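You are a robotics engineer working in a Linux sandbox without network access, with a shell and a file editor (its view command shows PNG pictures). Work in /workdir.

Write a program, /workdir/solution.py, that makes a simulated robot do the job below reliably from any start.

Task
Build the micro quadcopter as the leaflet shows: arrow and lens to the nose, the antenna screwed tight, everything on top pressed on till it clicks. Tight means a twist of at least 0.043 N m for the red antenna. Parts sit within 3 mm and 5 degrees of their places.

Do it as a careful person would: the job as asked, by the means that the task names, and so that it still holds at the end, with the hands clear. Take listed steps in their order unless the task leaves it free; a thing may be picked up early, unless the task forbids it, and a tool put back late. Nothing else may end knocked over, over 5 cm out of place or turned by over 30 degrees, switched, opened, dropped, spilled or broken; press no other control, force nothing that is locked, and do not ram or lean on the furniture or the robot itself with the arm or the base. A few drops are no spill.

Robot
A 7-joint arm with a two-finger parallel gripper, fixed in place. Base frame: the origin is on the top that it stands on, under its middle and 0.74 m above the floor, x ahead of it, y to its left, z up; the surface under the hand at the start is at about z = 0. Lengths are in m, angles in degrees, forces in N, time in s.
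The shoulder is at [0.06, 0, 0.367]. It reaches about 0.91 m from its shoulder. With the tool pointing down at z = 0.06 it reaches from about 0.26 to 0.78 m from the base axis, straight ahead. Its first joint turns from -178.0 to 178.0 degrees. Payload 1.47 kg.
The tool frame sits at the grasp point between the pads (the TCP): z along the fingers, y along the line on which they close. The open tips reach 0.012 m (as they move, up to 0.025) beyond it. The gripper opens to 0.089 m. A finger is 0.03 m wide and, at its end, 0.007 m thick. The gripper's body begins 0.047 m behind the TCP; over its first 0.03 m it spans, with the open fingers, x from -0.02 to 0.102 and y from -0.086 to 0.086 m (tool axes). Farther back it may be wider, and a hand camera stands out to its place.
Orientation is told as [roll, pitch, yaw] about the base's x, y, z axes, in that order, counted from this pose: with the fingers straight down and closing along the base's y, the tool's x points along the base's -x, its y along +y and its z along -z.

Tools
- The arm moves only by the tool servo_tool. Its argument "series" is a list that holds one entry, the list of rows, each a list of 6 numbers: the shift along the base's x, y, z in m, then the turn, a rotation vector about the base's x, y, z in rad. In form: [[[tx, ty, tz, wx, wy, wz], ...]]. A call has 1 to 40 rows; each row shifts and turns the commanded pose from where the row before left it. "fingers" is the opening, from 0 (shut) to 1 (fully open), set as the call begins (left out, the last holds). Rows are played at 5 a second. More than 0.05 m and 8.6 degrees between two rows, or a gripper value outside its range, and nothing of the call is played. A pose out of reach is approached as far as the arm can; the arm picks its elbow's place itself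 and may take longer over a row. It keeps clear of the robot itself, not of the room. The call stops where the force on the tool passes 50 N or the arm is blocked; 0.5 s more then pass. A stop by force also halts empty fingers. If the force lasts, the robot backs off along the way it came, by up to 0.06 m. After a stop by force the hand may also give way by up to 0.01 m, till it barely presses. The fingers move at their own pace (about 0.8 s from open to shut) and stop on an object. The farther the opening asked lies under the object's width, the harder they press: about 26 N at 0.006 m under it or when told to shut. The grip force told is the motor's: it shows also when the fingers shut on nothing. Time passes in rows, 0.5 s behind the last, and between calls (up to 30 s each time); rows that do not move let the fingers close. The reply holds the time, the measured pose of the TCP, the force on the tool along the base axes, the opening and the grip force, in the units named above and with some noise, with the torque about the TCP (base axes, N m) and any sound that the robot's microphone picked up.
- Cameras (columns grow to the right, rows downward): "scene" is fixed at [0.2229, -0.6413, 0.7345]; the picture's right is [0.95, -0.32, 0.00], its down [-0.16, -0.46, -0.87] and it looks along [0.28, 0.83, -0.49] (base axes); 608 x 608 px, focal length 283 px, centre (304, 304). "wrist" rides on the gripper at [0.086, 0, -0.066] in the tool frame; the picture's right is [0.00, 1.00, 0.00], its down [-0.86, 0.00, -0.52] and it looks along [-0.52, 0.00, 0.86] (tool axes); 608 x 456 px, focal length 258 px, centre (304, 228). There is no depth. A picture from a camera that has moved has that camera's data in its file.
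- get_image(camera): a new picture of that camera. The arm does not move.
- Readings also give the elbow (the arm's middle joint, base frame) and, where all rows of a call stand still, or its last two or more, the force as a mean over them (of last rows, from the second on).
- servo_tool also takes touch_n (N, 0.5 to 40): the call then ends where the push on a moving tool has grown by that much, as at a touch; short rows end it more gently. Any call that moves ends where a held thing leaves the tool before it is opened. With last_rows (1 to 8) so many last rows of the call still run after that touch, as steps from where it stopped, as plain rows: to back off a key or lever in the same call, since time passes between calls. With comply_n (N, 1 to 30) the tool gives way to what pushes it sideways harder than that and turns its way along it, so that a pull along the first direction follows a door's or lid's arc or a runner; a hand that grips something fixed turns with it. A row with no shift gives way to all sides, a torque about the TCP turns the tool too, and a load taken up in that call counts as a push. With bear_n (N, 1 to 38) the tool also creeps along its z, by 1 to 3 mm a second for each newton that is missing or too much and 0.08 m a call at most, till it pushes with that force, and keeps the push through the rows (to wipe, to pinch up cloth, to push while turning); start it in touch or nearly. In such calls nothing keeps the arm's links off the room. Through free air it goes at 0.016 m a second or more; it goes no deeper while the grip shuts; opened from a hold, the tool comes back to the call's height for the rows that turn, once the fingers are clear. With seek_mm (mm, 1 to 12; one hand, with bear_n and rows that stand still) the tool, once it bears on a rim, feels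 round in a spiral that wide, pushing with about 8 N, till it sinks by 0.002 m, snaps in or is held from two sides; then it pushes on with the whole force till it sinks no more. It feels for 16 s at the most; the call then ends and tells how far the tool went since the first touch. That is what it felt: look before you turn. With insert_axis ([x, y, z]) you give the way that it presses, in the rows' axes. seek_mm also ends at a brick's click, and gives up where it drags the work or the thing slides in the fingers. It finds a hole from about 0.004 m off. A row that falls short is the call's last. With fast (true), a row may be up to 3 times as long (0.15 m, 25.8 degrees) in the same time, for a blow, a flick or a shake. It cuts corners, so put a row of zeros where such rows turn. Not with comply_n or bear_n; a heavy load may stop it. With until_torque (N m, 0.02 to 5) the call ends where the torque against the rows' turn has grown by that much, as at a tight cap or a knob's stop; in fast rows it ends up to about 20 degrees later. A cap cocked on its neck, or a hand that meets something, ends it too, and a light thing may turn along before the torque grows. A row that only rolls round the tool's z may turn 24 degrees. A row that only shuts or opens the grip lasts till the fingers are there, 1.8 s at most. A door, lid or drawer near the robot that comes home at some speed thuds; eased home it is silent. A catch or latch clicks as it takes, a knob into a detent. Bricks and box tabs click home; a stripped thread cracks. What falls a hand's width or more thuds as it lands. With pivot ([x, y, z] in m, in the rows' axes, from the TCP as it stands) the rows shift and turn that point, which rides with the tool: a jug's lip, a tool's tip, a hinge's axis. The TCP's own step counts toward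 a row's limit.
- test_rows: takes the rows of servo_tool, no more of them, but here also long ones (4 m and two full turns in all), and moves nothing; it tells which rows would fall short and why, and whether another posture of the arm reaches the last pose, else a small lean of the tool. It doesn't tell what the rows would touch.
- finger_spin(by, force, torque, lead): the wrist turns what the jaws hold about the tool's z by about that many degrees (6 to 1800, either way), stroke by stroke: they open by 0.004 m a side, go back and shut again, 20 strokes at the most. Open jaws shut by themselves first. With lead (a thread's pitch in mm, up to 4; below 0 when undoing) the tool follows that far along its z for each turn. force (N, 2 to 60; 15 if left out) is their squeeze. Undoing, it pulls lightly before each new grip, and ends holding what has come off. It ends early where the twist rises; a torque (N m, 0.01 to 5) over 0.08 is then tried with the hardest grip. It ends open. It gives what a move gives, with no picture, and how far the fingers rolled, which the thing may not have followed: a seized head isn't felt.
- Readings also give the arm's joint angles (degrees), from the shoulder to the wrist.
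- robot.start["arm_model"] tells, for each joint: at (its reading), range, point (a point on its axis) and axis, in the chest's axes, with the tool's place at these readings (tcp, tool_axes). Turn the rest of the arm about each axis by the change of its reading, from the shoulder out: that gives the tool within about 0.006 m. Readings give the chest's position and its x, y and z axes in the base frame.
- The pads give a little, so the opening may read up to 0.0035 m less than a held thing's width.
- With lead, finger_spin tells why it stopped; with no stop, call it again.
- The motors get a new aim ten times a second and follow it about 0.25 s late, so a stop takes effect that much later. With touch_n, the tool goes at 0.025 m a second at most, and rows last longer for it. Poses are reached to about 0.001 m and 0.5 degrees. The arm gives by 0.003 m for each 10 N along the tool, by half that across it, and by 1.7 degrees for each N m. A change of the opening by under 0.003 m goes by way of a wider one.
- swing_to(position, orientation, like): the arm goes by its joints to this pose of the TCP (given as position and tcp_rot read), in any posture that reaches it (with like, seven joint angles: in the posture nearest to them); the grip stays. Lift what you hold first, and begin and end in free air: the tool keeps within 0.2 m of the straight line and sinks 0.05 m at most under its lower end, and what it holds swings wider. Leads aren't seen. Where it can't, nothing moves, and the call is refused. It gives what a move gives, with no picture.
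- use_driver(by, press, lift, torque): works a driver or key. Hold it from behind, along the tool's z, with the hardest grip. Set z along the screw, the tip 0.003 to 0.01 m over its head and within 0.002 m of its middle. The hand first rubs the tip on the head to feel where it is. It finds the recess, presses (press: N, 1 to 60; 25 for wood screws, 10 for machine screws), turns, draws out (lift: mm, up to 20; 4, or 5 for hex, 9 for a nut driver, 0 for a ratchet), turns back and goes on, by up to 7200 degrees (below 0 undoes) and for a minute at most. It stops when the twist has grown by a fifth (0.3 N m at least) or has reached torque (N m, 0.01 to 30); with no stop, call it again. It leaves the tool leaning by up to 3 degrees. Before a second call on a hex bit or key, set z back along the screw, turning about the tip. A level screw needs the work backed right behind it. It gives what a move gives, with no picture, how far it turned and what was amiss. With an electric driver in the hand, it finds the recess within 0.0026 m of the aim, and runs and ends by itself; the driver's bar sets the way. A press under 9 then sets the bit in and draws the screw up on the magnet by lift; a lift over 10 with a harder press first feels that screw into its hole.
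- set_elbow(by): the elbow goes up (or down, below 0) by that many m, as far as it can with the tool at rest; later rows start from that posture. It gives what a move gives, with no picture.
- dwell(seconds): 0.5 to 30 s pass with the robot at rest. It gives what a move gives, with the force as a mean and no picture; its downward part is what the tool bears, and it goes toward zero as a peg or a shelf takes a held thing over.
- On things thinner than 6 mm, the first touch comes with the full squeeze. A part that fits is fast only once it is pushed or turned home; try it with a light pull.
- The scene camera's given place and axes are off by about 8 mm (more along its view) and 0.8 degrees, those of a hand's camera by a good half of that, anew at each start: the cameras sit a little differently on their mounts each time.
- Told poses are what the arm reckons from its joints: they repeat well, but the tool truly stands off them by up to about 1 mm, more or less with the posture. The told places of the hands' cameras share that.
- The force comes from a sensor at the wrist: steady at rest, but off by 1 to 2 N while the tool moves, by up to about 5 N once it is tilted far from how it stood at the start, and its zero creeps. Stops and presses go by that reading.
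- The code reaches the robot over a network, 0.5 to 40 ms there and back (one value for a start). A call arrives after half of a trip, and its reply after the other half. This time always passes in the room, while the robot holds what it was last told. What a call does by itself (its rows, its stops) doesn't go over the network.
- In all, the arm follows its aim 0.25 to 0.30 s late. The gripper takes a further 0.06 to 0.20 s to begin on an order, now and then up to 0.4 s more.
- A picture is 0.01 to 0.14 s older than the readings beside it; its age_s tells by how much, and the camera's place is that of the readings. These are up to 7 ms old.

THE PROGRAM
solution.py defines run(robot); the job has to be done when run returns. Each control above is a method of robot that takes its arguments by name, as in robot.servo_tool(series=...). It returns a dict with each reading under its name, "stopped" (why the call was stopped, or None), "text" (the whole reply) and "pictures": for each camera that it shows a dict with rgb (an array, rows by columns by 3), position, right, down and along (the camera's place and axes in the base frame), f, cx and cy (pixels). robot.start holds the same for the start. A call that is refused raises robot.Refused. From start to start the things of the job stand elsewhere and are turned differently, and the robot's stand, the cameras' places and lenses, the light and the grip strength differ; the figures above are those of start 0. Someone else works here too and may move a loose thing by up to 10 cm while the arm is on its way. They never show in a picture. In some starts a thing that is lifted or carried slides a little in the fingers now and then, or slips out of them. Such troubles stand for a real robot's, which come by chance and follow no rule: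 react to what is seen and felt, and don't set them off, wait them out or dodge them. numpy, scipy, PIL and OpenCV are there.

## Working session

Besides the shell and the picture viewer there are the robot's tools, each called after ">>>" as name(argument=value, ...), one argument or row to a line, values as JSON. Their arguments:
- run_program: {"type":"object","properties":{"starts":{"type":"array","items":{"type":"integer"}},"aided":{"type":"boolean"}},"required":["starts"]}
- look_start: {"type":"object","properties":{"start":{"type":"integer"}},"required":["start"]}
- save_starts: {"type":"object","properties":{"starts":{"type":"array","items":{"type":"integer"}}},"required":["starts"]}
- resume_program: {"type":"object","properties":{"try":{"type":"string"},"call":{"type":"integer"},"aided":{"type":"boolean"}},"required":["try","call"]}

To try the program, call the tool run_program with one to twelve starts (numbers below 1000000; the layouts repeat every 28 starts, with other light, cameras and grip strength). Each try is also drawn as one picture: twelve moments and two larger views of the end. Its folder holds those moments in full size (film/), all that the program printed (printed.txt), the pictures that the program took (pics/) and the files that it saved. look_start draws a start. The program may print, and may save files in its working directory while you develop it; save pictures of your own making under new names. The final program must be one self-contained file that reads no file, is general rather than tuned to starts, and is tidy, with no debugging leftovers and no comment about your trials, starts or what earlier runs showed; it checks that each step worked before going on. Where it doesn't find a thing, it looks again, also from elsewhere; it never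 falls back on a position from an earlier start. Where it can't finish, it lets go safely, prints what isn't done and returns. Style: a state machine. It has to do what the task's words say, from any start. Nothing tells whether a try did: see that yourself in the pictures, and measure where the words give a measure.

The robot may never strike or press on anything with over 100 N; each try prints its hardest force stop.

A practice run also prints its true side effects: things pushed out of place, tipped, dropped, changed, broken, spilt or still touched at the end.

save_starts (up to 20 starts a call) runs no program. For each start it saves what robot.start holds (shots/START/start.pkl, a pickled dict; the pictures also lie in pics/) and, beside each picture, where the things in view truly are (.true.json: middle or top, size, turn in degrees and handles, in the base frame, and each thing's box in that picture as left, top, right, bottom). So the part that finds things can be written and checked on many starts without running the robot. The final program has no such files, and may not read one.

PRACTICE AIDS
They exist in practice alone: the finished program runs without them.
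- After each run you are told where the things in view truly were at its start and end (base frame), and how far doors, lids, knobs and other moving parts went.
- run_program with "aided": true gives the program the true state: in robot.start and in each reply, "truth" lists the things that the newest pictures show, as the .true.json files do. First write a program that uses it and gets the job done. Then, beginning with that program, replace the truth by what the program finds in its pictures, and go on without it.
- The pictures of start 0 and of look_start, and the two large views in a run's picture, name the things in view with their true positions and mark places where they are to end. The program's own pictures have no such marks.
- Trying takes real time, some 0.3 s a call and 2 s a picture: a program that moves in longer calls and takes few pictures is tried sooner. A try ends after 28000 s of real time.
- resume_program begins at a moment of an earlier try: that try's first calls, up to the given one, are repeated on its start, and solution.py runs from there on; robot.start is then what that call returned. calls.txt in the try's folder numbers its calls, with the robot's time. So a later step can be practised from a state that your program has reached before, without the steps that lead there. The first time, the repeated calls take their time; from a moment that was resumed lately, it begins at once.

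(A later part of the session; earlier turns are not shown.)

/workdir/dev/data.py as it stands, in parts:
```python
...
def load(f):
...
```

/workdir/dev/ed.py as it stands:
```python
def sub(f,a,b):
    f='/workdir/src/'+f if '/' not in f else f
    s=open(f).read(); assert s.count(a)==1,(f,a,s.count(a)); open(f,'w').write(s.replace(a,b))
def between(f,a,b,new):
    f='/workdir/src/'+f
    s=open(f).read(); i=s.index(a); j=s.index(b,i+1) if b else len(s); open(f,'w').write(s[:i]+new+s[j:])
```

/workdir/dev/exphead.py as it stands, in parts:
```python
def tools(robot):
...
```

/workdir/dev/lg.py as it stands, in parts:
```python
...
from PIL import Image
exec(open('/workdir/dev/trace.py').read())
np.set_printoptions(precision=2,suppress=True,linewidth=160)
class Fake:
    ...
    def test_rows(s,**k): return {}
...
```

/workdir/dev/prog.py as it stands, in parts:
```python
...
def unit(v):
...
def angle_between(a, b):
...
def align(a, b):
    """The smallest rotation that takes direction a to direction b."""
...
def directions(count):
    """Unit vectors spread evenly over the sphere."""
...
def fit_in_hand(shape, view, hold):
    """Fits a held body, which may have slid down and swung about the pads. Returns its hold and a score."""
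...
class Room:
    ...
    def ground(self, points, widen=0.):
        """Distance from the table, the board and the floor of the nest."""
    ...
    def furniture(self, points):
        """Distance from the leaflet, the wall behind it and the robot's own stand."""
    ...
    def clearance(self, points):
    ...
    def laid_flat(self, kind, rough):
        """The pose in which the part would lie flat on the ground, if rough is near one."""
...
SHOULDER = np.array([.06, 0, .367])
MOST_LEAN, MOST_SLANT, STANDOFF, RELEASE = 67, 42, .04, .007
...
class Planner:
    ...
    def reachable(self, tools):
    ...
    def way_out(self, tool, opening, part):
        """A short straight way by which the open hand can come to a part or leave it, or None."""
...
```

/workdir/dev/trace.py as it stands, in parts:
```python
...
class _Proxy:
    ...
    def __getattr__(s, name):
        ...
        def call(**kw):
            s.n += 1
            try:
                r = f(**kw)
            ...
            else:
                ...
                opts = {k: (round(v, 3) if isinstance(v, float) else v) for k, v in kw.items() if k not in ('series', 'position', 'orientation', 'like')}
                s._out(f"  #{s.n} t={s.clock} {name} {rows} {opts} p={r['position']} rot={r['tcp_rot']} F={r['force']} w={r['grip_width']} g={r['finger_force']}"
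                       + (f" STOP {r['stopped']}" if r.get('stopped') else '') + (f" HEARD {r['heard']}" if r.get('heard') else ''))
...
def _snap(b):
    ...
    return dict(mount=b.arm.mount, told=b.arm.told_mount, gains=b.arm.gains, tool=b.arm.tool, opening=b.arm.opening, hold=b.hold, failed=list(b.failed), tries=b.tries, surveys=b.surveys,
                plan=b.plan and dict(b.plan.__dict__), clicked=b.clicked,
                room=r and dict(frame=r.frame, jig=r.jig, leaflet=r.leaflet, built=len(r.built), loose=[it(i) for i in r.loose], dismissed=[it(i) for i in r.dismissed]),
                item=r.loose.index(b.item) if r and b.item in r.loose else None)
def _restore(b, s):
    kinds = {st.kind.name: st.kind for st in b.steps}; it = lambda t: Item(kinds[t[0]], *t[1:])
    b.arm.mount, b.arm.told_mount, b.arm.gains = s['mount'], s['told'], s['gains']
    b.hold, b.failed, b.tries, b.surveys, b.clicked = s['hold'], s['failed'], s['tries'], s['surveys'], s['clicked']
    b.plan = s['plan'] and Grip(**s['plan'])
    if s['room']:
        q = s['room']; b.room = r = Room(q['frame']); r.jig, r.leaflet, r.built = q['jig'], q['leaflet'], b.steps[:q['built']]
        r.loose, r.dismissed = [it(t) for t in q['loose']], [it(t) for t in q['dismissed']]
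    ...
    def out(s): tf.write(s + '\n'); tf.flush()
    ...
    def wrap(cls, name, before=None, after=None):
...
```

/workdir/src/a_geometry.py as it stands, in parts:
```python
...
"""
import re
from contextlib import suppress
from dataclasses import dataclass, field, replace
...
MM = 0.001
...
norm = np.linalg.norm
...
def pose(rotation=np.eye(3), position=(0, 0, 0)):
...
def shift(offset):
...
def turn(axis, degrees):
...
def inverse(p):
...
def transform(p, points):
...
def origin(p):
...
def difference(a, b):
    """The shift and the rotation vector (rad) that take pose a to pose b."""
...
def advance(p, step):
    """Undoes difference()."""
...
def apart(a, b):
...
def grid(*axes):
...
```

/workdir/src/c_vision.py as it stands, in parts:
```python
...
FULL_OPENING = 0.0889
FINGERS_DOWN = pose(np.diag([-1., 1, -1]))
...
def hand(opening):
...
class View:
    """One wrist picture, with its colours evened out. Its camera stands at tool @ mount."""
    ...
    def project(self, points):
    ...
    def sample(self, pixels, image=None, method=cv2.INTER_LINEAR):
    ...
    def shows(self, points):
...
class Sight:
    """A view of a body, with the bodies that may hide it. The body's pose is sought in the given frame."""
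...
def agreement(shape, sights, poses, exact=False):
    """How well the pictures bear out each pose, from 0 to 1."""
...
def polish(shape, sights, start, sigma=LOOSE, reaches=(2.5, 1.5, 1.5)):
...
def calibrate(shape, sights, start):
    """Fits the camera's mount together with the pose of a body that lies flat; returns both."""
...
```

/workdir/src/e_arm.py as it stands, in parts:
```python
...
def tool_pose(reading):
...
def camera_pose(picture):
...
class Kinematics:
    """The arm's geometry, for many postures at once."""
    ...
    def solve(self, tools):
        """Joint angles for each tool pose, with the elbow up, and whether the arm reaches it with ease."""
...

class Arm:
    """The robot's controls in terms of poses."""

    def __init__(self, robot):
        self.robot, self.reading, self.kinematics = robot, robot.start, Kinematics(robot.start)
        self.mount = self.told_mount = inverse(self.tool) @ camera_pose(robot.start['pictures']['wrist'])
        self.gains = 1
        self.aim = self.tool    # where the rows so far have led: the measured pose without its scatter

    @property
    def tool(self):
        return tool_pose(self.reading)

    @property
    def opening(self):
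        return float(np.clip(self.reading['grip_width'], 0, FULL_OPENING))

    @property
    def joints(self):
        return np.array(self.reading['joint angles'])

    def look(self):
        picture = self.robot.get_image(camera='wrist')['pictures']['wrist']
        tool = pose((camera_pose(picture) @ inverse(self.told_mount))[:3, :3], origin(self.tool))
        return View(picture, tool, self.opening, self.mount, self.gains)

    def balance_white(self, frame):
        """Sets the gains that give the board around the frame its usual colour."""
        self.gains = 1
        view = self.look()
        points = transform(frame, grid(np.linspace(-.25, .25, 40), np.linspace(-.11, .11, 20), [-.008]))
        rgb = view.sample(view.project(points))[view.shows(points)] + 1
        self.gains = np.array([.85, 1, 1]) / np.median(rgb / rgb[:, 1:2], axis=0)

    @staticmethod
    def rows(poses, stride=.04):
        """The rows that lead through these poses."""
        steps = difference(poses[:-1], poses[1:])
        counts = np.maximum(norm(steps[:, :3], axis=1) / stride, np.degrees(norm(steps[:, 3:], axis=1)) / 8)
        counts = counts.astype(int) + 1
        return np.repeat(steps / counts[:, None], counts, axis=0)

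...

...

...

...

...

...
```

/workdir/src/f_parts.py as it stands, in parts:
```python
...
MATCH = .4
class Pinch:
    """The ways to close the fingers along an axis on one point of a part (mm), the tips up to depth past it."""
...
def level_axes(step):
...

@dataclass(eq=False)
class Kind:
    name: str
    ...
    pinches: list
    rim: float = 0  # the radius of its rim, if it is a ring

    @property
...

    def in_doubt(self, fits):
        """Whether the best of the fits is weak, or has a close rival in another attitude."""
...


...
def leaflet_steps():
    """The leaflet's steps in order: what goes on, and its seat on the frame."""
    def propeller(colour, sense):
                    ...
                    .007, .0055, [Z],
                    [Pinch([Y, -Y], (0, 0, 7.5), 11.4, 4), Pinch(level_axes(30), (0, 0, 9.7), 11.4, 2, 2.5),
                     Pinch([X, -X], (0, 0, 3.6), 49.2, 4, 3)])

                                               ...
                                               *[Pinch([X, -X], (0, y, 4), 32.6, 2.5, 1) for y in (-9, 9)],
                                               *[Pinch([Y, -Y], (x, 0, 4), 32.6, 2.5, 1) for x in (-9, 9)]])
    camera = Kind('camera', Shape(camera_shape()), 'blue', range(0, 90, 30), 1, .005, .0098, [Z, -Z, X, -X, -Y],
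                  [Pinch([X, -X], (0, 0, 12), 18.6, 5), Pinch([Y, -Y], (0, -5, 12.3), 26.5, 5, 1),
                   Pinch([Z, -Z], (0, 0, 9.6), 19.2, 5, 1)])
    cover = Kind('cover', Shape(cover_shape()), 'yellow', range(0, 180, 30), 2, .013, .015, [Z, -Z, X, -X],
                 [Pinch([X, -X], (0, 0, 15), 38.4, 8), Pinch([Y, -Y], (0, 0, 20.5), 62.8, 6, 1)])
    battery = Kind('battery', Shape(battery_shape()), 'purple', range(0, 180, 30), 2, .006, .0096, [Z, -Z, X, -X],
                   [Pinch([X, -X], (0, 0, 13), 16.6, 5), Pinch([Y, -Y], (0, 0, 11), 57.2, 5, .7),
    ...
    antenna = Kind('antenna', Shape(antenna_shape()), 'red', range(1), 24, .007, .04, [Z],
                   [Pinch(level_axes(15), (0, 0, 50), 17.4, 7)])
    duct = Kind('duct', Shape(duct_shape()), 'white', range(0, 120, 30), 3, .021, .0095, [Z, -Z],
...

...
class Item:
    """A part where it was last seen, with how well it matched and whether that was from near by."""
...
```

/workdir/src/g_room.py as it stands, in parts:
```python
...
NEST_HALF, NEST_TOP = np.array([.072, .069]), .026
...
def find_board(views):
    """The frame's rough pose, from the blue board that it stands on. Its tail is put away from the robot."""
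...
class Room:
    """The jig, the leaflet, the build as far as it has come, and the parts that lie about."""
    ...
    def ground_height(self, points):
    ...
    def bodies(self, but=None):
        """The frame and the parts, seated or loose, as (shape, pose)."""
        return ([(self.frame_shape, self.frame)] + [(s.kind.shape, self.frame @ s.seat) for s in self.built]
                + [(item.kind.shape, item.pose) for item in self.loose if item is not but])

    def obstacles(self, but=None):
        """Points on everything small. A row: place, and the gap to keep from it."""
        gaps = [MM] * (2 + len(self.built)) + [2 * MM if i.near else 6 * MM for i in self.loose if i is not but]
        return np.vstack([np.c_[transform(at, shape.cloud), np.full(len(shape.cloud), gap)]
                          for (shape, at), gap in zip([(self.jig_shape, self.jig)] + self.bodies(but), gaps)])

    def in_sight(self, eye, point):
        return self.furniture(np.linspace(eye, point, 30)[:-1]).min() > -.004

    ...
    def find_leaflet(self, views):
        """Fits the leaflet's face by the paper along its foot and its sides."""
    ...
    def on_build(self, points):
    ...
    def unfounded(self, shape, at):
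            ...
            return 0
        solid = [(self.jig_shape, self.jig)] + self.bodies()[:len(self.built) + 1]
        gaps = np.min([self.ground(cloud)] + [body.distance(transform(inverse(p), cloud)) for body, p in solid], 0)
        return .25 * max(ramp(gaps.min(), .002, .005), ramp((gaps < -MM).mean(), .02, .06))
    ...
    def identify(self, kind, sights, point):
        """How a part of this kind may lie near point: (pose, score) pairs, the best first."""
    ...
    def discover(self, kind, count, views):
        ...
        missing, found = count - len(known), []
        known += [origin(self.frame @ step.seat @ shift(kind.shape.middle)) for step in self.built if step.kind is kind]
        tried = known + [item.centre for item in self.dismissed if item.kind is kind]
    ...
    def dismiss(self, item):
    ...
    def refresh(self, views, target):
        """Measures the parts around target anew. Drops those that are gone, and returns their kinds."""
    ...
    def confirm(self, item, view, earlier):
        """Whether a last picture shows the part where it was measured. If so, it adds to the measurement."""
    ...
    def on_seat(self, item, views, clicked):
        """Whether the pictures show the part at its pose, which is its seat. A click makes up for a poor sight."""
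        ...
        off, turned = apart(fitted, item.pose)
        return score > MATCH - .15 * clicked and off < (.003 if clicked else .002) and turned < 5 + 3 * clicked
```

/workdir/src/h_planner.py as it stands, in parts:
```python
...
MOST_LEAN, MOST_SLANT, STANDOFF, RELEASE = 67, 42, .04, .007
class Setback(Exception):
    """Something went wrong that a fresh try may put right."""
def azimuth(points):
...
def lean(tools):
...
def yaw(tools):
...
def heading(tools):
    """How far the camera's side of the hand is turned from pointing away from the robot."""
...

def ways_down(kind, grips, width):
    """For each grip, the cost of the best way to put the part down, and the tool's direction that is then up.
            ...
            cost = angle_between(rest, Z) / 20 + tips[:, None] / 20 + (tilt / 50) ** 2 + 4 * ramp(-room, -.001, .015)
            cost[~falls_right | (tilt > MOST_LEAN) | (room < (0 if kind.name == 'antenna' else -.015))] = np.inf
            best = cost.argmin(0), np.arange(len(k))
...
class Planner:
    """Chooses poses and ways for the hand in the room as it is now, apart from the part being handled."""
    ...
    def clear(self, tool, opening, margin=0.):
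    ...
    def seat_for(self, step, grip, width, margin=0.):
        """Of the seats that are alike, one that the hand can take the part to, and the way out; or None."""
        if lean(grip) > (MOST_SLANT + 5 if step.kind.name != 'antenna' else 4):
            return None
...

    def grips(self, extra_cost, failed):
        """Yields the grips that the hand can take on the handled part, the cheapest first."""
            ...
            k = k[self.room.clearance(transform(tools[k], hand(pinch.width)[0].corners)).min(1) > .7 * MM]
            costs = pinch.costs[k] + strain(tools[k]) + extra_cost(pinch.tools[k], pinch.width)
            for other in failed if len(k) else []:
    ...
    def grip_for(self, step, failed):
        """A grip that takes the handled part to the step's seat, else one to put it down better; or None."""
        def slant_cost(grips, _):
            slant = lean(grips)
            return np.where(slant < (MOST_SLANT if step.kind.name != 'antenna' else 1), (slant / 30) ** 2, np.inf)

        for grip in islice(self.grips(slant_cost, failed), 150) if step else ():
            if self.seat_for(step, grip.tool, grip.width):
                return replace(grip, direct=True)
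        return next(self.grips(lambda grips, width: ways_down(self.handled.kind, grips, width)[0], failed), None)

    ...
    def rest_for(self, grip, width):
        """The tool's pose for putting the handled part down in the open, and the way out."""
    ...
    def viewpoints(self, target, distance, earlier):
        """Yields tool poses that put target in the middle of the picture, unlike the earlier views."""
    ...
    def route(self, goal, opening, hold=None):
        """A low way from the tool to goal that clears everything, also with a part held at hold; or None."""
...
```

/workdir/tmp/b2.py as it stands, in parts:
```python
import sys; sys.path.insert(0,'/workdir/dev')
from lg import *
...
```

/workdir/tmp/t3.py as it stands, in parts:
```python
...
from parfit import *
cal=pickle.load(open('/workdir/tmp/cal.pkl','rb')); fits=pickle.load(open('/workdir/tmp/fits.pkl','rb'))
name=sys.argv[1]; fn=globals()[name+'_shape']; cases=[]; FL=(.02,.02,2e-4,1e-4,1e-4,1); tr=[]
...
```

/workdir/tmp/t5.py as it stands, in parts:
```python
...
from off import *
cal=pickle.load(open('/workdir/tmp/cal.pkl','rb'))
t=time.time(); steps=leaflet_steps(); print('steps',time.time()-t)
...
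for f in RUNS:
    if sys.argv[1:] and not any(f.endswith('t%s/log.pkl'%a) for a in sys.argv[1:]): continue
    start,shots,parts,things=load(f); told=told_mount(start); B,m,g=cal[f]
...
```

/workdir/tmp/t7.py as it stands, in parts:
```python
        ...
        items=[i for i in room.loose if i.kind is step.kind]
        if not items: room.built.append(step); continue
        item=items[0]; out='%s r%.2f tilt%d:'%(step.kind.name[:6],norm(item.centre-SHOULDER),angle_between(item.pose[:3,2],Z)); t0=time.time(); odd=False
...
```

```bash
cd /workdir && cp -r src tmp/src_before_020 && python - <<'EOF'
import sys; sys.path.insert(0,'dev')
from ed import *
# ---- arm
between('e_arm.py','class Arm:',None,'''class Arm:
    """The robot's controls in terms of poses."""

    def __init__(self, robot):
        self.robot, self.reading, self.kinematics = robot, robot.start, Kinematics(robot.start)
        self.mount = self.told_mount = inverse(self.tool) @ camera_pose(robot.start['pictures']['wrist'])
        self.gains = 1
        self.aim = self.tool    # where the rows so far have led: the measured pose without its scatter
        self.snaps = 0          # how many catches were heard taking hold
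        self.pops = []          # where the tool was each time that one was heard letting go

    @property
    def tool(self):
        return tool_pose(self.reading)

    @property
    def opening(self):
        return float(np.clip(self.reading['grip_width'], 0, FULL_OPENING))

    @property
    def force(self):
        return np.array(self.reading['force'])

    @property
    def contorted(self):
        """Whether the arm has drifted from the posture that the plans reckon with."""
        return abs(self.reading['joint angles'] - self.kinematics.solve(self.tool[None])[0][0]).max() > 50

    def listen(self, reply):
        sounds = str(reply.get('heard'))
        self.snaps += sounds.count('snap')
        self.pops += [origin(self.tool)] * sounds.count('pop')
        return reply

    def look(self):
        picture = self.listen(self.robot.get_image(camera='wrist'))['pictures']['wrist']
        tool = pose((camera_pose(picture) @ inverse(self.told_mount))[:3, :3], origin(self.tool))
        return View(picture, tool, self.opening, self.mount, self.gains)

    def balance_white(self, frame):
        """Sets the gains that give the board around the frame its usual colour."""
        self.gains = 1
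        view = self.look()
        points = transform(frame, grid(np.linspace(-.25, .25, 40), np.linspace(-.11, .11, 20), [-.008]))
        rgb = view.sample(view.project(points))[view.shows(points)] + 1
        self.gains = np.array([.85, 1, 1]) / np.median(rgb / rgb[:, 1:2], axis=0)

    @staticmethod
    def rows(poses, stride=.04):
        """The rows that lead through these poses."""
        steps = difference(poses[:-1], poses[1:])
        counts = np.maximum(norm(steps[:, :3], axis=1) / stride, np.degrees(norm(steps[:, 3:], axis=1)) / 8)
        counts = counts.astype(int) + 1
        return np.repeat(steps / counts[:, None], counts, axis=0)

    def objection(self, poses):
        """What the robot itself has against a way that begins at the tool and leads through these poses."""
        rows = difference(np.array([self.aim, *poses[:-1]]), np.array(poses))
        return self.robot.test_rows(series=[rows.tolist()]).get('would fall short')

    def play(self, rows, **options):
        """Returns why the rows were stopped, or None."""
        for first in range(0, len(rows), 40):
            self.reading = self.robot.servo_tool(series=[rows[first:first + 40].tolist()], **options)
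            if self.listen(self.reading)['stopped']:
                self.aim = self.tool
                return self.reading['stopped']
        return None

    def follow(self, poses, stride=.04, **options):
        """Moves freely through the poses. Returns why that was stopped, or None."""
        stopped = self.play(self.rows(np.array([self.aim, *poses]), stride), **options)
        if not stopped:
            off, turned = apart(poses[-1], self.tool)
            drift = difference(poses[-1], self.tool) * (.3 if off < .003 and turned < 2 else 1)
            self.aim = advance(poses[-1], drift)
        return stopped

    def strain(self, offset):
        """Shifts the aim by one short step, against something that may hold the tool back."""
        self.aim = shift(offset) @ self.aim
        self.play(np.r_[offset, 0, 0, 0][None])

    def set_opening(self, opening):
        self.play(np.zeros((1, 6)), fingers=float(np.clip(opening / FULL_OPENING, 0, 1)))

    def swing(self, tool):
        joints = self.kinematics.solve(tool[None])[0][0]
        angles = Rotation.from_matrix((tool @ FINGERS_DOWN)[:3, :3]).as_euler('xyz', degrees=True)
        self.reading = self.listen(self.robot.swing_to(position=origin(tool).tolist(), orientation=angles.tolist(),
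                                                       like=joints.tolist()))
        self.aim = self.tool

    def spin(self, degrees, **options):
        """Returns why the turning was stopped, or None."""
        self.reading = self.listen(self.robot.finger_spin(by=degrees, **options))
        self.aim = self.tool
        return self.reading['stopped']
''')
sub('e_arm.py','def strain(self, offset)','def urge(self, offset)')
sub('a_geometry.py','import re\n','')
# ---- parts
sub('f_parts.py','''@dataclass(eq=False)
class Kind:''','''class Joint(Enum):
    """How a part is held on the build."""
    PINS = auto()
    CATCH = auto()
    THREAD = auto()


@dataclass(eq=False)
class Kind:''')
sub('f_parts.py',"""    rim: float = 0  # the radius of its rim, if it is a ring
""","""    joint: Joint = Joint.CATCH
    push: float = 22  # the most that it may be pressed with (N)
    rim: float = 0    # the radius of its rim, if it is a ring
""")
sub('f_parts.py',"""[Pinch([Y, -Y], (0, 0, 7.5), 11.4, 4), Pinch(level_axes(30), (0, 0, 9.7), 11.4, 2, 2.5),
""","""[Pinch([Y, -Y], (0, 0, 7.5), 11.4, 4), Pinch(level_axes(60)[[1, 2, 4, 5]], (0, 0, 10.2), 11.4, 2, 2.5),
                     Pinch(level_axes(30)[[0, 1, 5, 6, 7, 11]], (0, 0, 10.4), 11.4, 2, 5),
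""")
sub('f_parts.py',"for x in (-9, 9)]])","for x in (-9, 9)]], Joint.PINS, 10)")
sub('f_parts.py',"""range(0, 180, 30), 2, .006, .0096, [Z, -Z, X, -X],""","""range(0, 180, 30), 1, .006, .0096, [Z, -Z, X, -X],""")
sub('f_parts.py',"""                    Pinch([Z, -Z], (0, 0, 9.6), 19.2, 5, 1)])
    antenna""","""                    Pinch([Z, -Z], (0, 0, 9.6), 19.2, 5, 1)], push=5)
    antenna""")
sub('f_parts.py',"(0, 0, 50), 17.4, 7)])","(0, 0, 50), 17.4, 7)], Joint.THREAD)")
# ---- room
sub('g_room.py','''        return ([(self.frame_shape, self.frame)] + [(s.kind.shape, self.frame @ s.seat) for s in self.built]
                + [(item.kind.shape, item.pose) for item in self.loose if item is not but])
''','''        parts = [(item.kind.shape, item.pose) for item in self.built + self.loose if item is not but]
        return [(self.frame_shape, self.frame), *parts]

    def build(self):
        """The frame and the seated parts, as (shape, pose)."""
        return self.bodies()[:1 + len(self.built)]

    def move_frame(self, frame):
        for item in self.built:
            item.pose = frame @ inverse(self.frame) @ item.pose
        self.frame = frame
''')
sub('g_room.py','''        gaps = [MM] * (2 + len(self.built)) + [2 * MM if i.near else 6 * MM for i in self.loose if i is not but]
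''','''        gaps = [MM, MM] + [MM if item in self.built else 2 * MM if item.near else 6 * MM
                           for item in self.built + self.loose if item is not but]
''')
sub('g_room.py',"self.bodies()[:len(self.built) + 1]\n        gaps","self.build()\n        gaps")
sub('g_room.py',"[origin(self.frame @ step.seat @ shift(kind.shape.middle)) for step in self.built if step.kind is kind]","[item.centre for item in self.built if item.kind is kind]")
sub('g_room.py',"off < (.003 if clicked else .002)","off < (.004 if clicked else .002)")
sub('g_room.py','''    def in_sight(self''','''    def perch(self, turned=0):
        """A pose of the tool high over the frame, its camera's side turned from pointing away from the robot."""
        centre = origin(self.frame)
        return shift([*centre[:2], .34]) @ turn(Z, azimuth(centre) + 180 + turned) @ FINGERS_DOWN

    def in_sight(self''')
# ---- planner
sub('h_planner.py',"(0 if kind.name == 'antenna' else -.015)","(0 if kind.joint is Joint.THREAD else -.015)")
sub('h_planner.py',"(MOST_SLANT + 5 if step.kind.name != 'antenna' else 4)","(4 if step.kind.joint is Joint.THREAD else MOST_SLANT + 5)")
sub('h_planner.py',"""        def slant_cost(grips, _):
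            slant = lean(grips)
            return np.where(slant < (MOST_SLANT if step.kind.name != 'antenna' else 1), (slant / 30) ** 2, np.inf)

        for grip in islice(self.grips(slant_cost, failed), 150) if step else ():""","""        for grip in islice(self.grips(slant_cost, failed), 150) if step else ():""")
sub('h_planner.py',"extra_cost(pinch.tools[k], pinch.width)","extra_cost(item.kind, pinch.tools[k], pinch.width)")
sub('h_planner.py',"lambda grips, width: ways_down(self.handled.kind, grips, width)[0], failed","lambda *grips: ways_down(*grips)[0], failed")
sub('h_planner.py','def grips(self, extra_cost, failed):','def grips(self, extra_cost, failed=()):')
sub('h_planner.py','def ways_down(','''def slant_cost(kind, grips, _width):
    """For each grip, the cost of holding the hand aslant while the part is upright."""
    slant = lean(grips)
    return np.where(slant < (1 if kind.joint is Joint.THREAD else MOST_SLANT), (slant / 30) ** 2, np.inf)


def ways_down(''')
EOF
cat > src/i_builder.py <<'EOF'


# ----------------------------------------------------------------------------------- state machine

NEAR, WIDE = .175, .33
TWIST, THREAD_MM = .058, .7
ENGAGED = .003
MOST_TRIES = 14
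NUDGES = MM * np.array([(0, 0, 0), (0, 0, 0), (1.3, 0, 0), (-1.3, 0, 0), (0, 1, 0), (0, -1, 0)])


class State(Enum):
    FIND_FRAME = auto()
    SURVEY = auto()
    CHOOSE = auto()
    INSPECT = auto()
    GRIP = auto()
    SEAT = auto()
    SCREW = auto()
    CHECK = auto()
    REFASTEN = auto()
    SET_DOWN = auto()
    FIND_FALLEN = auto()
    FINISH = auto()


class Slip(Setback):
    """The held part has left the fingers."""


class Builder:
    """Each state is the method of the same name, which returns the state to go to."""

    def __init__(self, robot):
        self.robot, self.arm = robot, Arm(robot)
        self.steps = list(leaflet_steps())   # those that are still to do
        self.room = self.item = self.plan = None
        self.hold = None       # the held part's pose in the tool's frame
        self.views = []        # the latest pictures of the part in hand
        self.failed = []       # the tool poses of grips that didn't work
        self.tries = self.surveys = 0
        self.snaps = 0         # the snaps heard before the fingers last closed on a part
        self.tight = False     # whether the antenna has taken the full twist
        self.lost_catches = 0  # those that have let go and could not be closed again

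    def run(self):
        state = State.FIND_FRAME
        while state is not State.FINISH and self.tries <= MOST_TRIES:
            try:
                state = getattr(self, state.name.lower())()
            except (Setback, self.robot.Refused) as trouble:
                print(f'{state.name}: {trouble}')
                state = self.recover(trouble)
        self.finish()

    def recover(self, trouble):
        self.tries += 1
        if self.room is None:
            return State.FIND_FRAME
        if isinstance(trouble, Slip):
            return State.FIND_FALLEN
        return State.CHOOSE if self.hold is None else State.SET_DOWN

    @property
    def step(self):
        return self.steps[0]

    @property
    def clicked(self):
        return self.arm.snaps > self.snaps

    @property
    def open_catches(self):
        due = sum(item.kind.joint is Joint.CATCH for item in self.room.built)
        return due - self.arm.snaps + len(self.arm.pops)

    def needed(self, kind):
        return sum(step.kind is kind for step in self.steps)

    def planner(self):
        return Planner(self.arm, self.room, self.item)

    # moves

    def move(self, poses, stride=.04, **options):
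        """Follows the poses and returns why that was stopped, if it was. Notices a part that slips out."""
        stopped = self.arm.follow(poses, stride, **options)
        if self.hold is not None and ('left the tool' in str(stopped) or self.arm.opening < self.plan.width - .006):
            self.item.pose, self.hold = self.arm.tool @ self.hold, None
            raise Slip(f'the {self.item.kind.name} slipped out of the fingers')
        return stopped

    def rise(self, height, stride=.01, **options):
        return self.move([shift(height * Z) @ self.arm.tool], stride, **options)

    def take_route(self, goals, opening=None):
        """Goes to the first of the goals to which there is a clear way; returns whether there was one."""
        planner = Planner(self.arm, self.room, self.item if self.hold is not None else None)
        options = {} if opening is None else {'fingers': opening / FULL_OPENING}
        for goal in islice(goals, 6):
            way = planner.route(goal, max(opening or 0, self.arm.opening), self.hold)
            if way:
                if self.move(way, **options):
                    self.rise(.03, touch_n=10)
                    raise Setback('the arm was stopped on its way')
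                return True
        return False

    def travel(self, goals, opening=None):
        if self.arm.contorted:
            self.straighten()
        if not self.take_route(goals, opening):
            self.rise(.02, touch_n=5)
            raise Setback('no clear way')

    def straighten(self):
        """Lifts the hand high over the frame, where the arm can swing back into its usual posture."""
        turns = sorted(range(-150, 151, 60), key=lambda turned: abs(turned - heading(self.arm.tool)))
        if not self.take_route(map(self.room.perch, turns)):
            self.rise(max(.3 - self.arm.tool[2, 3], .01), .02, touch_n=5)
        self.arm.swing(self.room.perch())

    def arrive(self, goal, stride, touch):
        """Goes straight to goal, feeling its way; returns how far short of it the tool came to rest."""
        for _ in range(2):
            if self.move([goal], stride, touch_n=touch) or apart(self.arm.tool, goal)[0] < 1.2 * MM:
                break
        return apart(self.arm.tool, goal)[0]

    def close_on_part(self):
        """Takes the planned grip from where the hand waits."""
        item, plan = self.item, self.plan
        tool = item.pose @ plan.tool
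        if self.arm.objection([tool]):
            raise Setback(f'the arm does not reach the {item.kind.name}')
        self.snaps = self.arm.snaps
        arrived = self.arrive(tool, .005, 4) < .003
        if arrived:
            self.arm.set_opening(0)
        if not arrived or abs(self.arm.opening - plan.width) > .0035:
            self.arm.set_opening(plan.opening)
            self.move([shift(plan.way) @ tool], .01)
            raise Setback(f'the fingers missed the {item.kind.name}')
        hold = inverse(self.arm.tool) @ item.pose
        self.hold = shift(-origin(hold @ plan.tool)[1] * Y) @ hold

    def height_over(self, seat):
        return (self.arm.tool @ self.hold)[2, 3] - (self.room.frame @ seat)[2, 3]

    def press(self, seat, most):
        """Pushes the held part down in short steps, giving way sideways, until it clicks or the push is at most."""
        unloaded = self.arm.force
        for _ in range(40):
            push = self.arm.force - unloaded
            if self.clicked or push[2] > (most if self.height_over(seat) < .0045 else min(most, 10)):
                break
            self.arm.urge(MM * np.r_[.1 * push[:2], -.7])
        self.arm.urge(origin(self.arm.tool) - origin(self.arm.aim))

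    def let_go(self, opening, way):
        self.item.pose, self.hold = self.arm.tool @ self.hold, None
        self.arm.set_opening(opening)
        self.move([shift(way) @ self.arm.tool], .01)

    # looking

    def look_at(self, target, distance, earlier=()):
        self.travel(self.planner().viewpoints(target, distance, earlier), FULL_OPENING)
        return self.arm.look()

    def look_around(self, target, distance, count):
        views = []
        for _ in range(count):
            views.append(self.look_at(target, distance, views))
        return views

    def look_over(self):
        """Pictures of the whole work place, taken from other places each time."""
        self.item, views = None, []
        shifts = [(0, -.07, .05), (.07, .05, -.11), (-.06, -.14, 0)]
        along, *across = shifts[self.surveys % len(shifts)]
        self.surveys += 1
        for k, x in enumerate(np.linspace(-.28, .28, 5) + along):
            target = origin(self.room.jig @ shift((x, across[k % 2], -.01)))
            with suppress(Setback):
                views.append(self.look_at(target, WIDE, views[-1:] if self.surveys > 1 else ()))
        return views

    def discover(self, views):
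        for kind in dict.fromkeys(step.kind for step in self.steps):
            self.room.discover(kind, self.needed(kind), views)

    def measure_hold(self, view):
        """Fits the held part in the picture; returns how far it has moved in the fingers, and turned."""
        hold, score = fit_in_hand(self.item.kind.shape, view, self.hold)
        if score < MATCH - .12:
            raise Setback(f'the {self.item.kind.name} is not in the fingers as it should be')
        change, self.hold = apart(self.hold, hold), hold
        return change

    def measure_frame(self, view):
        room = self.room
        hiding = room.build()[1:] + [(self.item.kind.shape, view.tool @ self.hold)]
        frame, score = polish(room.frame_shape, [Sight(view, hiding)], room.frame,
                              (.001, .001, .0002, .0003, .0003, .01), (4, 2.5, 1.5, 1.5))
        if score > MATCH - .15:
            room.move_frame(shift((NEST_TOP - frame[2, 3]) * Z) @ frame)

    # states

    def find_frame(self):
        pictures = self.robot.start['pictures']
        if self.tries:
            side = turn(Z, [45, -45, 0, 90, -90][self.tries % 5])
            self.arm.swing(side @ shift((.5, 0, .42)) @ turn(Z, 180) @ FINGERS_DOWN)
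            pictures = {name: self.robot.get_image(camera=name)['pictures'][name] for name in pictures}
        room = Room(find_board([View(p, camera_pose(p), 0, np.eye(4)) for p in pictures.values()]))
        self.arm.set_opening(FULL_OPENING)
        self.arm.swing(room.perch())
        self.arm.balance_white(room.frame)
        top = self.arm.look()
        if room.find_frame(top) < MATCH - .1:
            raise Setback('the frame is not in the picture')
        self.room = room
        try:
            wide = [top] + self.look_over()
            room.find_leaflet(wide)
            near = self.look_around(origin(room.frame) + .01 * Z, NEAR + .01, 3)
            sights = [Sight(view) for view in near + wide if view.shows(origin(room.frame)[None])[0]]
            room.frame, self.arm.mount = calibrate(room.frame_shape, sights, room.frame)
            if agreement(room.frame_shape, sights, room.frame[None], exact=True)[0] < MATCH - .05:
                raise Setback('the pictures of the frame disagree')
        except Setback:
            self.room, self.arm.mount = None, self.arm.told_mount
            raise
        for view in wide:
            view.mount = self.arm.mount
        room.jig, self.tries = room.frame, 0
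        room.find_leaflet(wide)
        self.discover(wide + near[:1])
        return State.CHOOSE

    def survey(self):
        self.tries += 2
        if self.surveys % 3 == 0:
            self.room.dismissed.clear()
        self.discover(self.look_over())
        return State.CHOOSE

    def choose(self):
        if self.arm.pops and self.open_catches > self.lost_catches:
            return State.REFASTEN
        if not self.steps:
            return State.FINISH
        items = ([item for item in self.room.loose if self.room.on_build(item.centre[None])[0]]
                 or [item for item in self.room.loose if item.kind is self.step.kind])
        self.item = max(items, key=lambda item: item.score - item.trouble, default=None)
        return State.INSPECT if items else State.SURVEY

    def inspect(self):
        room, item = self.room, self.item
        self.views = views = [self.look_at(item.centre, NEAR)]
        for _ in range(3):
            views.append(self.look_at(item.centre, NEAR, views))
            fits = room.identify(item.kind, room.sights(views, item.centre, item), item.centre)
            if fits[0][1] < MATCH / 2 or not item.kind.in_doubt(fits):
                break
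        found = fits[0][1] > MATCH
        if found:
            (item.pose, item.score), item.near = fits[0], True
        else:
            room.dismiss(item)
        for kind in room.refresh(views, item) | (set() if found else {item.kind}):
            room.discover(kind, self.needed(kind), views)
        if not found:
            raise Setback(f'the {item.kind.name} is not where it was seen')
        return State.GRIP

    def grip(self):
        room, item = self.room, self.item
        self.plan = plan = self.planner().grip_for(self.step if item.kind is self.step.kind else None, self.failed)
        if plan is None:
            return self.make_room()
        self.failed.append(item.pose @ plan.tool)
        item.trouble += .2
        self.arm.set_opening(plan.opening)
        self.travel([shift(plan.way) @ item.pose @ plan.tool])
        if not room.confirm(item, self.arm.look(), self.views):
            self.failed.pop()
            raise Setback(f'the {item.kind.name} has been moved')
        self.close_on_part()
        self.failed.pop()
        if self.clicked:
            self.let_go(plan.opening, plan.way)
            return State.CHECK
        self.move([shift(plan.way) @ item.pose @ plan.tool], .01)
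        self.measure_hold(self.arm.look())
        return State.SEAT if plan.direct else State.SET_DOWN

    def make_room(self):
        """Turns to the loose part that lies nearest to one that can't be gripped."""
        blocked = self.item
        blocked.trouble += .2
        others = [item for item in self.room.loose if item is not blocked]
        self.item = min(others, key=lambda item: norm(item.centre - blocked.centre), default=None)
        if self.item is None or norm(self.item.centre - blocked.centre) > .09 or blocked.kind is not self.step.kind:
            raise Setback(f'there is no grip on the {blocked.kind.name}')
        self.tries += 1
        return State.INSPECT

    def seat(self):
        kind, width = self.step.kind, self.plan.width
        choice = self.planner().seat_for(self.step, inverse(self.hold), width, -1.5 * MM)
        if choice is None:
            raise Setback(f'the {kind.name} cannot go to its seat as it is held')
        seat, way = choice

        def above(height):
            return shift(height * Z) @ self.room.frame @ seat @ inverse(self.hold)

        self.travel([above(kind.lead + .012)])
        for nudge in NUDGES:
            view = self.arm.look()
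            moved, turned = self.measure_hold(view)
            if moved > .003 or turned > 6:
                self.tries += 1
                return State.SEAT
            self.measure_frame(view)
            nudge = shift(self.arm.tool[:3, :3] @ nudge * (1, 1, 0))
            self.arrive(nudge @ above(kind.lead + .002), .004, 3)
            if kind.joint is Joint.THREAD:
                self.move([nudge @ above(-.001)], .001, touch_n=3)
                if self.height_over(seat) < kind.lead - 1.5 * MM:
                    return State.SCREW
            else:
                self.move([nudge @ above(.002)], .001, touch_n=3)
                if self.fasten(seat):
                    self.let_go(width + RELEASE, way)
                    return State.CHECK
            self.rise(kind.lead + .012 - self.height_over(seat), .006)
        raise Setback(f'the {kind.name} does not go onto its seat')

    def fasten(self, seat):
        """Presses the held part home. One that jams just short of it is let fall straight, and pressed again."""
        kind = self.item.kind
        self.press(seat, kind.push)
        engaged = self.height_over(seat) < ENGAGED
        if kind.joint is Joint.PINS:
            return engaged
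        if engaged and not self.clicked:
            self.arm.set_opening(self.plan.width + RELEASE)
            self.arm.set_opening(0)
            self.press(seat, kind.push)
        return self.clicked

    def screw(self):
        stud = origin(self.room.frame @ self.step.seat)
        grip_height = self.arm.tool[2, 3]
        self.item.pose, self.hold = self.arm.tool @ self.hold, None
        stops = 0
        for degrees in (180, 720, 720, 360, 360, 360, 360, 360):
            stopped = self.arm.spin(degrees, torque=TWIST, lead=THREAD_MM, force=15)
            stops = stops + 1 if 'twist' in str(stopped) else 0
            if stops == 2:
                break
            centred = shift([*stud[:2], grip_height]) @ turn(Z, yaw(self.arm.tool)) @ FINGERS_DOWN
            self.move([centred], .002, touch_n=3)
        self.tight = stops == 2
        self.rise(STANDOFF)
        return State.CHECK

    def check(self):
        room, item = self.room, self.item
        step = min((step for step in self.steps if step.kind is item.kind),
                   key=lambda step: apart(room.frame @ step.seat, item.pose)[0])
        seats = room.frame @ step.seats
        item.pose = seats[apart(seats, item.pose)[1].argmin()]
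        fast = self.tight if item.kind.joint is Joint.THREAD else self.clicked
        seated = (room.on_seat(item, [self.arm.look()], fast)
                  or room.on_seat(item, self.look_around(item.centre, NEAR, 2), fast))
        if not seated or not (fast or item.kind.joint is Joint.PINS):
            raise Setback(f'the {item.kind.name} is not fast on its seat')
        self.steps.remove(step)
        room.loose.remove(item)
        room.built.append(item)
        self.item, self.failed, self.tries = None, [], 0
        return State.CHOOSE

    def refasten(self):
        """Grips and lightly presses the parts around the place where a catch let go, until one clicks."""
        suspects = [item for item in self.room.built if item.kind.joint is Joint.CATCH]
        for self.item in sorted(suspects, key=lambda item: norm(item.centre - self.arm.pops[-1]))[:5]:
            seated, self.plan = self.item.pose, next(self.planner().grips(slant_cost), None)
            if self.plan is None:
                continue
            with suppress(Setback):
                self.arm.set_opening(self.plan.opening)
                self.travel([shift(self.plan.way) @ seated @ self.plan.tool])
                self.close_on_part()
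                self.press(inverse(self.room.frame) @ seated, 4)
                self.let_go(self.plan.opening, self.plan.way)
            self.item.pose = seated
            if self.open_catches <= self.lost_catches:
                return State.CHOOSE
        self.lost_catches += 1
        return State.CHOOSE

    def set_down(self):
        self.tries += 1
        for _ in range(3):
            tool, way = self.planner().rest_for(inverse(self.hold), self.plan.width)
            self.travel([shift(.025 * Z) @ tool])
            moved = turned = 0
            with suppress(Setback):
                moved, turned = self.measure_hold(self.arm.look())
            if moved < 1.5 * MM and turned < 1.5:
                break
        if self.arrive(shift(.003 * Z) @ tool, .004, 3) < .001:
            self.move([shift(-.001 * Z) @ tool], .001, touch_n=2)
        self.let_go(self.plan.width + 2 * RELEASE, way)
        self.item.near, self.failed = False, []
        return State.INSPECT if self.item.kind is self.step.kind else State.CHOOSE

    def find_fallen(self):
        below = self.item.centre
        below[2] = self.room.ground_height(below) + .01
        self.room.loose.remove(self.item)
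        self.item, self.failed = None, []
        self.rise(.03, touch_n=5)
        self.discover(self.look_around(below, (NEAR + WIDE) / 2, 2))
        return State.CHOOSE

    def finish(self):
        if self.hold is not None:
            with suppress(Setback, self.robot.Refused):
                self.set_down()
        if self.hold is not None:
            with suppress(Setback):
                self.rise(-self.arm.tool[2, 3], .003, touch_n=3)
                self.let_go(self.plan.width + RELEASE, STANDOFF * Z)
        if self.room:
            with suppress(Setback, self.robot.Refused):
                self.item = None
                self.travel(self.planner().viewpoints(origin(self.room.frame), WIDE, ()))
        undone = [step.kind.name for step in self.steps] + ['a catch that has let go'] * self.lost_catches
        print(f'Not done: {", ".join(undone)}.' if undone else 'The quadcopter is built.')


def run(robot):
    Builder(robot).run()
EOF
python - <<'EOF'
import sys; sys.path.insert(0,'/workdir/dev')
from ed import *
T='/workdir/dev/trace.py'
sub(T,"plan=b.plan and dict(b.plan.__dict__), clicked=b.clicked,","plan=b.plan and dict(b.plan.__dict__), snaps=(b.snaps, b.arm.snaps, list(b.arm.pops), b.tight, b.lost_catches), joints=b.arm.reading['joint angles'], steps=[leaflet_steps().index(s) for s in b.steps],")
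sub(T,"built=len(r.built), loose","built=[it(i) for i in r.built], loose")
sub(T,"kinds = {st.kind.name: st.kind for st in b.steps}","ALL = leaflet_steps(); kinds = {st.kind.name: st.kind for st in ALL}")
sub(T,"b.hold, b.failed, b.tries, b.surveys, b.clicked = s['hold'], s['failed'], s['tries'], s['surveys'], s['clicked']","""b.hold, b.failed, b.tries, b.surveys = s['hold'], s['failed'], s['tries'], s['surveys']
    if 'snaps' in s:
        b.snaps, b.arm.snaps, b.arm.pops, b.tight, b.lost_catches = s['snaps']; b.steps = [ALL[i] for i in s['steps']]""")
sub(T,"r.jig, r.leaflet, r.built = q['jig'], q['leaflet'], b.steps[:q['built']]","""r.jig, r.leaflet = q['jig'], q['leaflet']
        if isinstance(q['built'], int):
            r.built = [Item(st.kind, r.frame @ st.seat) for st in ALL[:q['built']]]; b.steps = ALL[q['built']:]
            b.snaps = b.arm.snaps = sum(i.kind.joint is Joint.CATCH for i in r.built)
        else:
            r.built = [it(t) for t in q['built']]""")
sub(T,"""w={r['grip_width']} g={r['finger_force']}\"""","""w={r['grip_width']} g={r['finger_force']} j={[round(a) for a in r['joint angles']]}\"""")
sub(T,"s._out(f'  #{s.n} image')","s._out(f'  #{s.n} image' + (f\" HEARD {r['heard']}\" if r.get('heard') else ''))")
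sub(T,"    wrap(Arm, 'look',","""    wrap(Builder, 'straighten', before=lambda s: out(f"  !! straighten {s.arm.reading['joint angles']} vs {s.arm.kinematics.solve(s.arm.tool[None])[0][0].round()}"))
    wrap(Builder, 'press', after=lambda r, t, s, seat, most: out(f'  pressed clicked={s.clicked} height {s.height_over(seat)*1e3:.1f}'))
    wrap(Arm, 'look',""")
EOF
./mk.sh && echo ok
```

```text
ok
```

```bash
cd /workdir && sed -i 's/room.built.append(step)/room.built.append(Item(step.kind,B@step.seat))/g' tmp/t7.py && time python tmp/t7.py 2>&1 | tail -70
```

```text
_start21
   camera r0.86 tilt180: [w18+16 lean59 slant120 head5] down lean10 tilt110 [w18+16 lean50 slant40 head-5] down lean19 tilt20 [w18+16 lean0 slant0 head-46] 1.0s
   duct r0.59 tilt32: [w58+16 lean32 slant0 head-4] 0.8s
   duct r0.52 tilt32: [w58+16 lean32 slant0 head-2] 0.8s
   orange r0.88 tilt0: [w11+16 lean30 slant30 head-11] 0.5s
   orange r0.86 tilt0: [w11+16 lean29 slant29 head44] 0.4s
   total 6.7s
9_start1
   duct r0.41 tilt26: [w58+16 lean26 slant0 head-5] 1.5s
   green  r0.55 tilt47: [w11+16 lean37 slant9 head70] 0.5s
   total 7.5s
_start10
   flight r0.58 tilt32: [w32+7 lean26 slant20 head22] 0.8s
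   batter r0.83 tilt180: [w57+16 lean59 slant120 head-20] down lean10 tilt110 [w57+16 lean59 slant30 head1] 0.7s
   orange r0.65 tilt89: [w11+16 lean6 slant90 head-3] down lean50 tilt40 [w11+16 lean0 slant0 head-27] 0.9s
   total 8.4s
_start17
   cover r0.58 tilt47: [w38+7 lean45 slant9 head52] 0.4s
   batter r0.74 tilt90: [w57+16 lean20 slant70 head-81] down lean45 tilt25 [w16+16 lean0 slant0 head87] 0.7s
   orange r0.67 tilt158: NOGRIP 0.3s
   total 6.4s
_start19
   flight r0.56 tilt31: [w32+16 lean31 slant0 head12] 1.2s
   cover r0.85 tilt29: [w62+16 lean20 slant49 head-1] down lean49 tilt0 [w38+16 lean0 slant0 head-87] 0.7s
   total 7.5s
9_start2
   antenn r0.39 tilt92: [w17+16 lean32 slant59 head-46] NOCARRY down lean59 tilt0 [w17+16 lean0 slant0 head6] 2.0s
   green  r0.42 tilt0: [w11+16 lean39 slant40 head27] 0.6s
   total 9.2s
_start25
   flight r0.82 tilt180: [w32+16 lean10 slant170 head-7] down lean9 tilt180 [w32+16 lean0 slant0 head50] 1.1s
   duct r0.39 tilt0: [w58+16 lean29 slant29 head-1] 0.7s
   green  r0.85 tilt0: [w11+16 lean30 slant30 head46] 0.5s
   total 7.2s
_start27
   cover r0.64 tilt38: [w38+16 lean28 slant9 head-87] 0.4s
   antenn r0.40 tilt0: [w17+16 lean9 slant9 head-1] down lean9 tilt0 [w17+16 lean0 slant0 head-3] 1.9s
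   duct r0.50 tilt31: [w58+16 lean31 slant0 head13] 0.9s
   orange r0.56 tilt92: [w11+16 lean14 slant89 head-19] down lean64 tilt25 [w11+16 lean0 slant0 head-37] 0.9s
   total 11.5s
9_start4
   flight r0.88 tilt0: [w32+16 lean29 slant29 head29] down lean29 tilt0 [w32+16 lean0 slant0 head87] 1.2s
   cover r0.84 tilt30: NOGRIP 0.3s
   batter r0.81 tilt180: [w57+16 lean49 slant130 head-9] down lean9 tilt120 [w16+16 lean0 slant0 head87] 0.7s
   total 9.0s
real	1m14.221s
user	1m39.759s
sys	0m1.710s
```

```bash
cd /workdir && cat > dev/sim.py <<'EOF'
import sys; sys.path.insert(0,'/workdir/dev')
from off import *
cal=pickle.load(open('/workdir/tmp/cal.pkl','rb')); res=pickle.load(open('/workdir/tmp/fits.pkl','rb')); steps=leaflet_steps()
kinds=list(dict.fromkeys(s.kind for s in steps)); K={k.name:k for k in kinds}
class Fake:
    def __init__(s,start): s.start=start
    def test_rows(s,series): return {}
def put(arm,T):
    arm.reading=dict(arm.reading,position=origin(T),tcp_rot=Rotation.from_matrix((T@FINGERS_DOWN)[:3,:3]).as_euler('xyz',degrees=True))
def scene(n):
    f=[f for f in RUNS if f.endswith('t%s/log.pkl'%n)][-1]
    start,shots,parts,things=load(f); B,m,g=cal[f]; arm=Arm(Fake(start)); room=Room(B); put(arm,shift(origin(B)+.12*Z)@turn(Z,azimuth(origin(B))+180)@FINGERS_DOWN)
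    L=[x for x in things if 'leaflet' in x['name']][0]; room.leaflet=shift([*L['centre'][:2],0])@turn(Z,L['yaw'])
    for ff,t,T,s in res:
        if ff==f:
            k=[k for k in kinds if k.name in t['name']][0]; fl=room.laid_flat(k,T)
            room.loose.append(Item(k,T if fl is None else fl))
    return arm,room
def fall(kind,Q,room):
    C=kind.shape.corners-(0,0,kind.balance); up=Q[2,:3].copy(); D=directions(40)
    h=lambda u:-(u@C.T).min(-1)
    for _ in range(400):
        U=unit(up+.02*D); k=h(U).argmin()
        if h(U[k])>=h(up)-1e-7: break
        up=U[k]
    c=origin(Q@shift((0,0,kind.balance))); Q=shift(c)@align(Q[:3,:3]@up,Z)@shift(-c)@Q; p=transform(Q,kind.shape.corners)
    return shift(-(p[:,2]-room.ground_height(p)).min()*Z)@Q
def handle(arm,room,item,step):
    B=room.frame
    out='%s r%.2f tilt%d:'%(step.kind.name[:6],norm(item.centre-SHOULDER),angle_between(item.pose[:3,2],Z)); odd=False; ok=False
    for n in range(5):
        P=Planner(arm,room,item); v=next(P.viewpoints(item.centre,NEAR,()),None)
        if v is None or not Planner(arm,room).route(v,FULL_OPENING): out+=' NOVIEW'; odd=True
        else: put(arm,v)
        G=P.grip_for(step,[])
        if G is None: out+=' NOGRIP'; odd=True; break
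        T=item.pose@G.tool
        out+=' [w%d+%d lean%d slant%d head%d]'%(G.width*1000,(G.opening-G.width)*1000+.1,lean(T),lean(G.tool),heading(T))
        odd|=lean(T)>25 or not G.direct
        if not Planner(arm,room).route(shift(G.way)@T,G.opening): out+=' NOROUTE'; odd=True
        put(arm,shift(G.way)@T)
        if G.direct:
            seat,way=P.seat_for(step,G.tool,G.width); goal=shift((step.kind.lead+.012)*Z)@B@seat@G.tool
            if not P.route(goal,G.width,inverse(G.tool)): out+=' NOCARRY'; odd=True
            put(arm,goal); ok=True; break
        try: tool,way=P.rest_for(G.tool,G.width)
        except Setback: out+=' NOREST'; break
        if not P.route(shift(.025*Z)@tool,G.width,inverse(G.tool)): out+=' NOCARRY'
        put(arm,shift(way)@tool); Q=tool@inverse(G.tool); p=transform(Q,item.kind.shape.corners)
        out+=' down lean%d tilt%d drop%d'%(lean(tool),angle_between(Q[:3,2],Z),1e3*(p[:,2]-room.ground_height(p)).min())
        item.pose=fall(item.kind,Q,room); out+=' ->%d'%angle_between(item.pose[:3,2],Z)
    return ok and 'NO' not in out,odd,out
EOF
cat > tmp/t7.py <<'EOF'
import sys; sys.path.insert(0,'/workdir/dev')
from sim import *
for n in sys.argv[1:] or (21,1,10,17,19,2,25,27,4):
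    arm,room=scene(n); print(n)
    for step in steps:
        items=[i for i in room.loose if i.kind is step.kind]
        if items:
            t0=time.time(); ok,odd,out=handle(arm,room,items[0],step)
            if odd or time.time()-t0>3: print('  ',out,'%.1fs'%(time.time()-t0))
            room.loose.remove(items[0])
        room.built.append(Item(step.kind,room.frame@step.seat))
EOF
cat > tmp/c1.py <<'EOF'
import sys; sys.path.insert(0,'/workdir/dev')
from sim import *
for n,name,cond in ((17,'orange propeller',lambda t:t>120),(4,'cover',lambda t:True)):
    arm,room=scene(n)
    item=[i for i in room.loose if i.kind.name==name and cond(angle_between(i.pose[:3,2],Z))][0]
    print(n,name,(inverse(room.jig)@item.pose).round(3), 'gap',room.ground(item.cloud).min(), 'furn',room.furniture(item.cloud).min(),'leaflet',(inverse(room.jig)@room.leaflet)[:3,3])
    P=Planner(arm,room,item)
    for pinch in item.kind.pinches:
        tools=item.pose@pinch.tools; k=np.nonzero(lean(tools)<MOST_LEAN)[0]; a=len(k)
        k=k[room.clearance(transform(tools[k],hand(pinch.width)[0].corners)).min(1)>.7*MM]; b=len(k)
        if b==0: print(a,b); continue
        print('slants',np.unique(lean(pinch.tools[k]).round()))
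        c=ways_down(item.kind,pinch.tools[k],pinch.width)[0]; k=k[c<np.inf]; c=len(k)
        if c==0: print(a,b,c); continue
        k=k[P.reachable(tools[k])]; d=len(k)
        k=[i for i in k if P.clear(tools[i],pinch.width)]; e=len(k)
        k=[i for i in k if P.way_out(tools[i],pinch.width+.007,item) is not None]
        print(a,b,c,d,e,len(k))
EOF
python tmp/c1.py; python tmp/t7.py 25 2
```

```text
17 orange propeller [[ 0.94 -0.07 -0.32  0.19]
 [-0.02 -0.99  0.16 -0.16]
 [-0.33 -0.15 -0.93 -0.01]
 [ 0.    0.    0.    1.  ]] gap -0.0001573801129914655 furn 0.28392722198302905 leaflet [-0.06  0.27 -0.03]
slants [100. 110. 120. 130. 140. 150. 160. 170. 180.]
546 56 4 4 0 0
364 0
546 0
546 0
4 cover [[-0.32 -0.95  0.08  0.26]
 [ 0.83 -0.23  0.51  0.15]
 [-0.46  0.23  0.86 -0.02]
 [ 0.    0.    0.    1.  ]] gap -4.4409799538125405e-05 furn 0.027715844519231016 leaflet [-0.02  0.26 -0.03]
slants [ 0. 10. 20. 30. 40.]
504 34 34 0 0 0
slants [10. 20. 30. 40. 50. 60. 70. 80. 90.]
546 255 255 0 0 0
25
   flight r0.82 tilt180: [w32+16 lean10 slant170 head-7] down lean9 tilt180 drop0 ->180 [w32+16 lean0 slant180 head3] down lean0 tilt180 drop0 ->180 [w32+16 lean0 slant180 head-9] down lean0 tilt180 drop0 ->180 [w32+16 lean0 slant180 head-9] down lean0 tilt180 drop0 ->180 [w32+16 lean0 slant180 head-9] down lean0 tilt180 drop0 ->180 2.6s
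   duct r0.39 tilt0: [w58+16 lean29 slant29 head-1] 0.8s
   green  r0.85 tilt0: [w11+16 lean30 slant30 head46] 0.5s
2
   antenn r0.39 tilt92: [w17+16 lean32 slant59 head-46] NOCARRY down lean59 tilt0 drop0 ->0 [w17+16 lean0 slant0 head6] 2.1s
   green  r0.42 tilt0: [w11+16 lean39 slant40 head27] 0.6s
```

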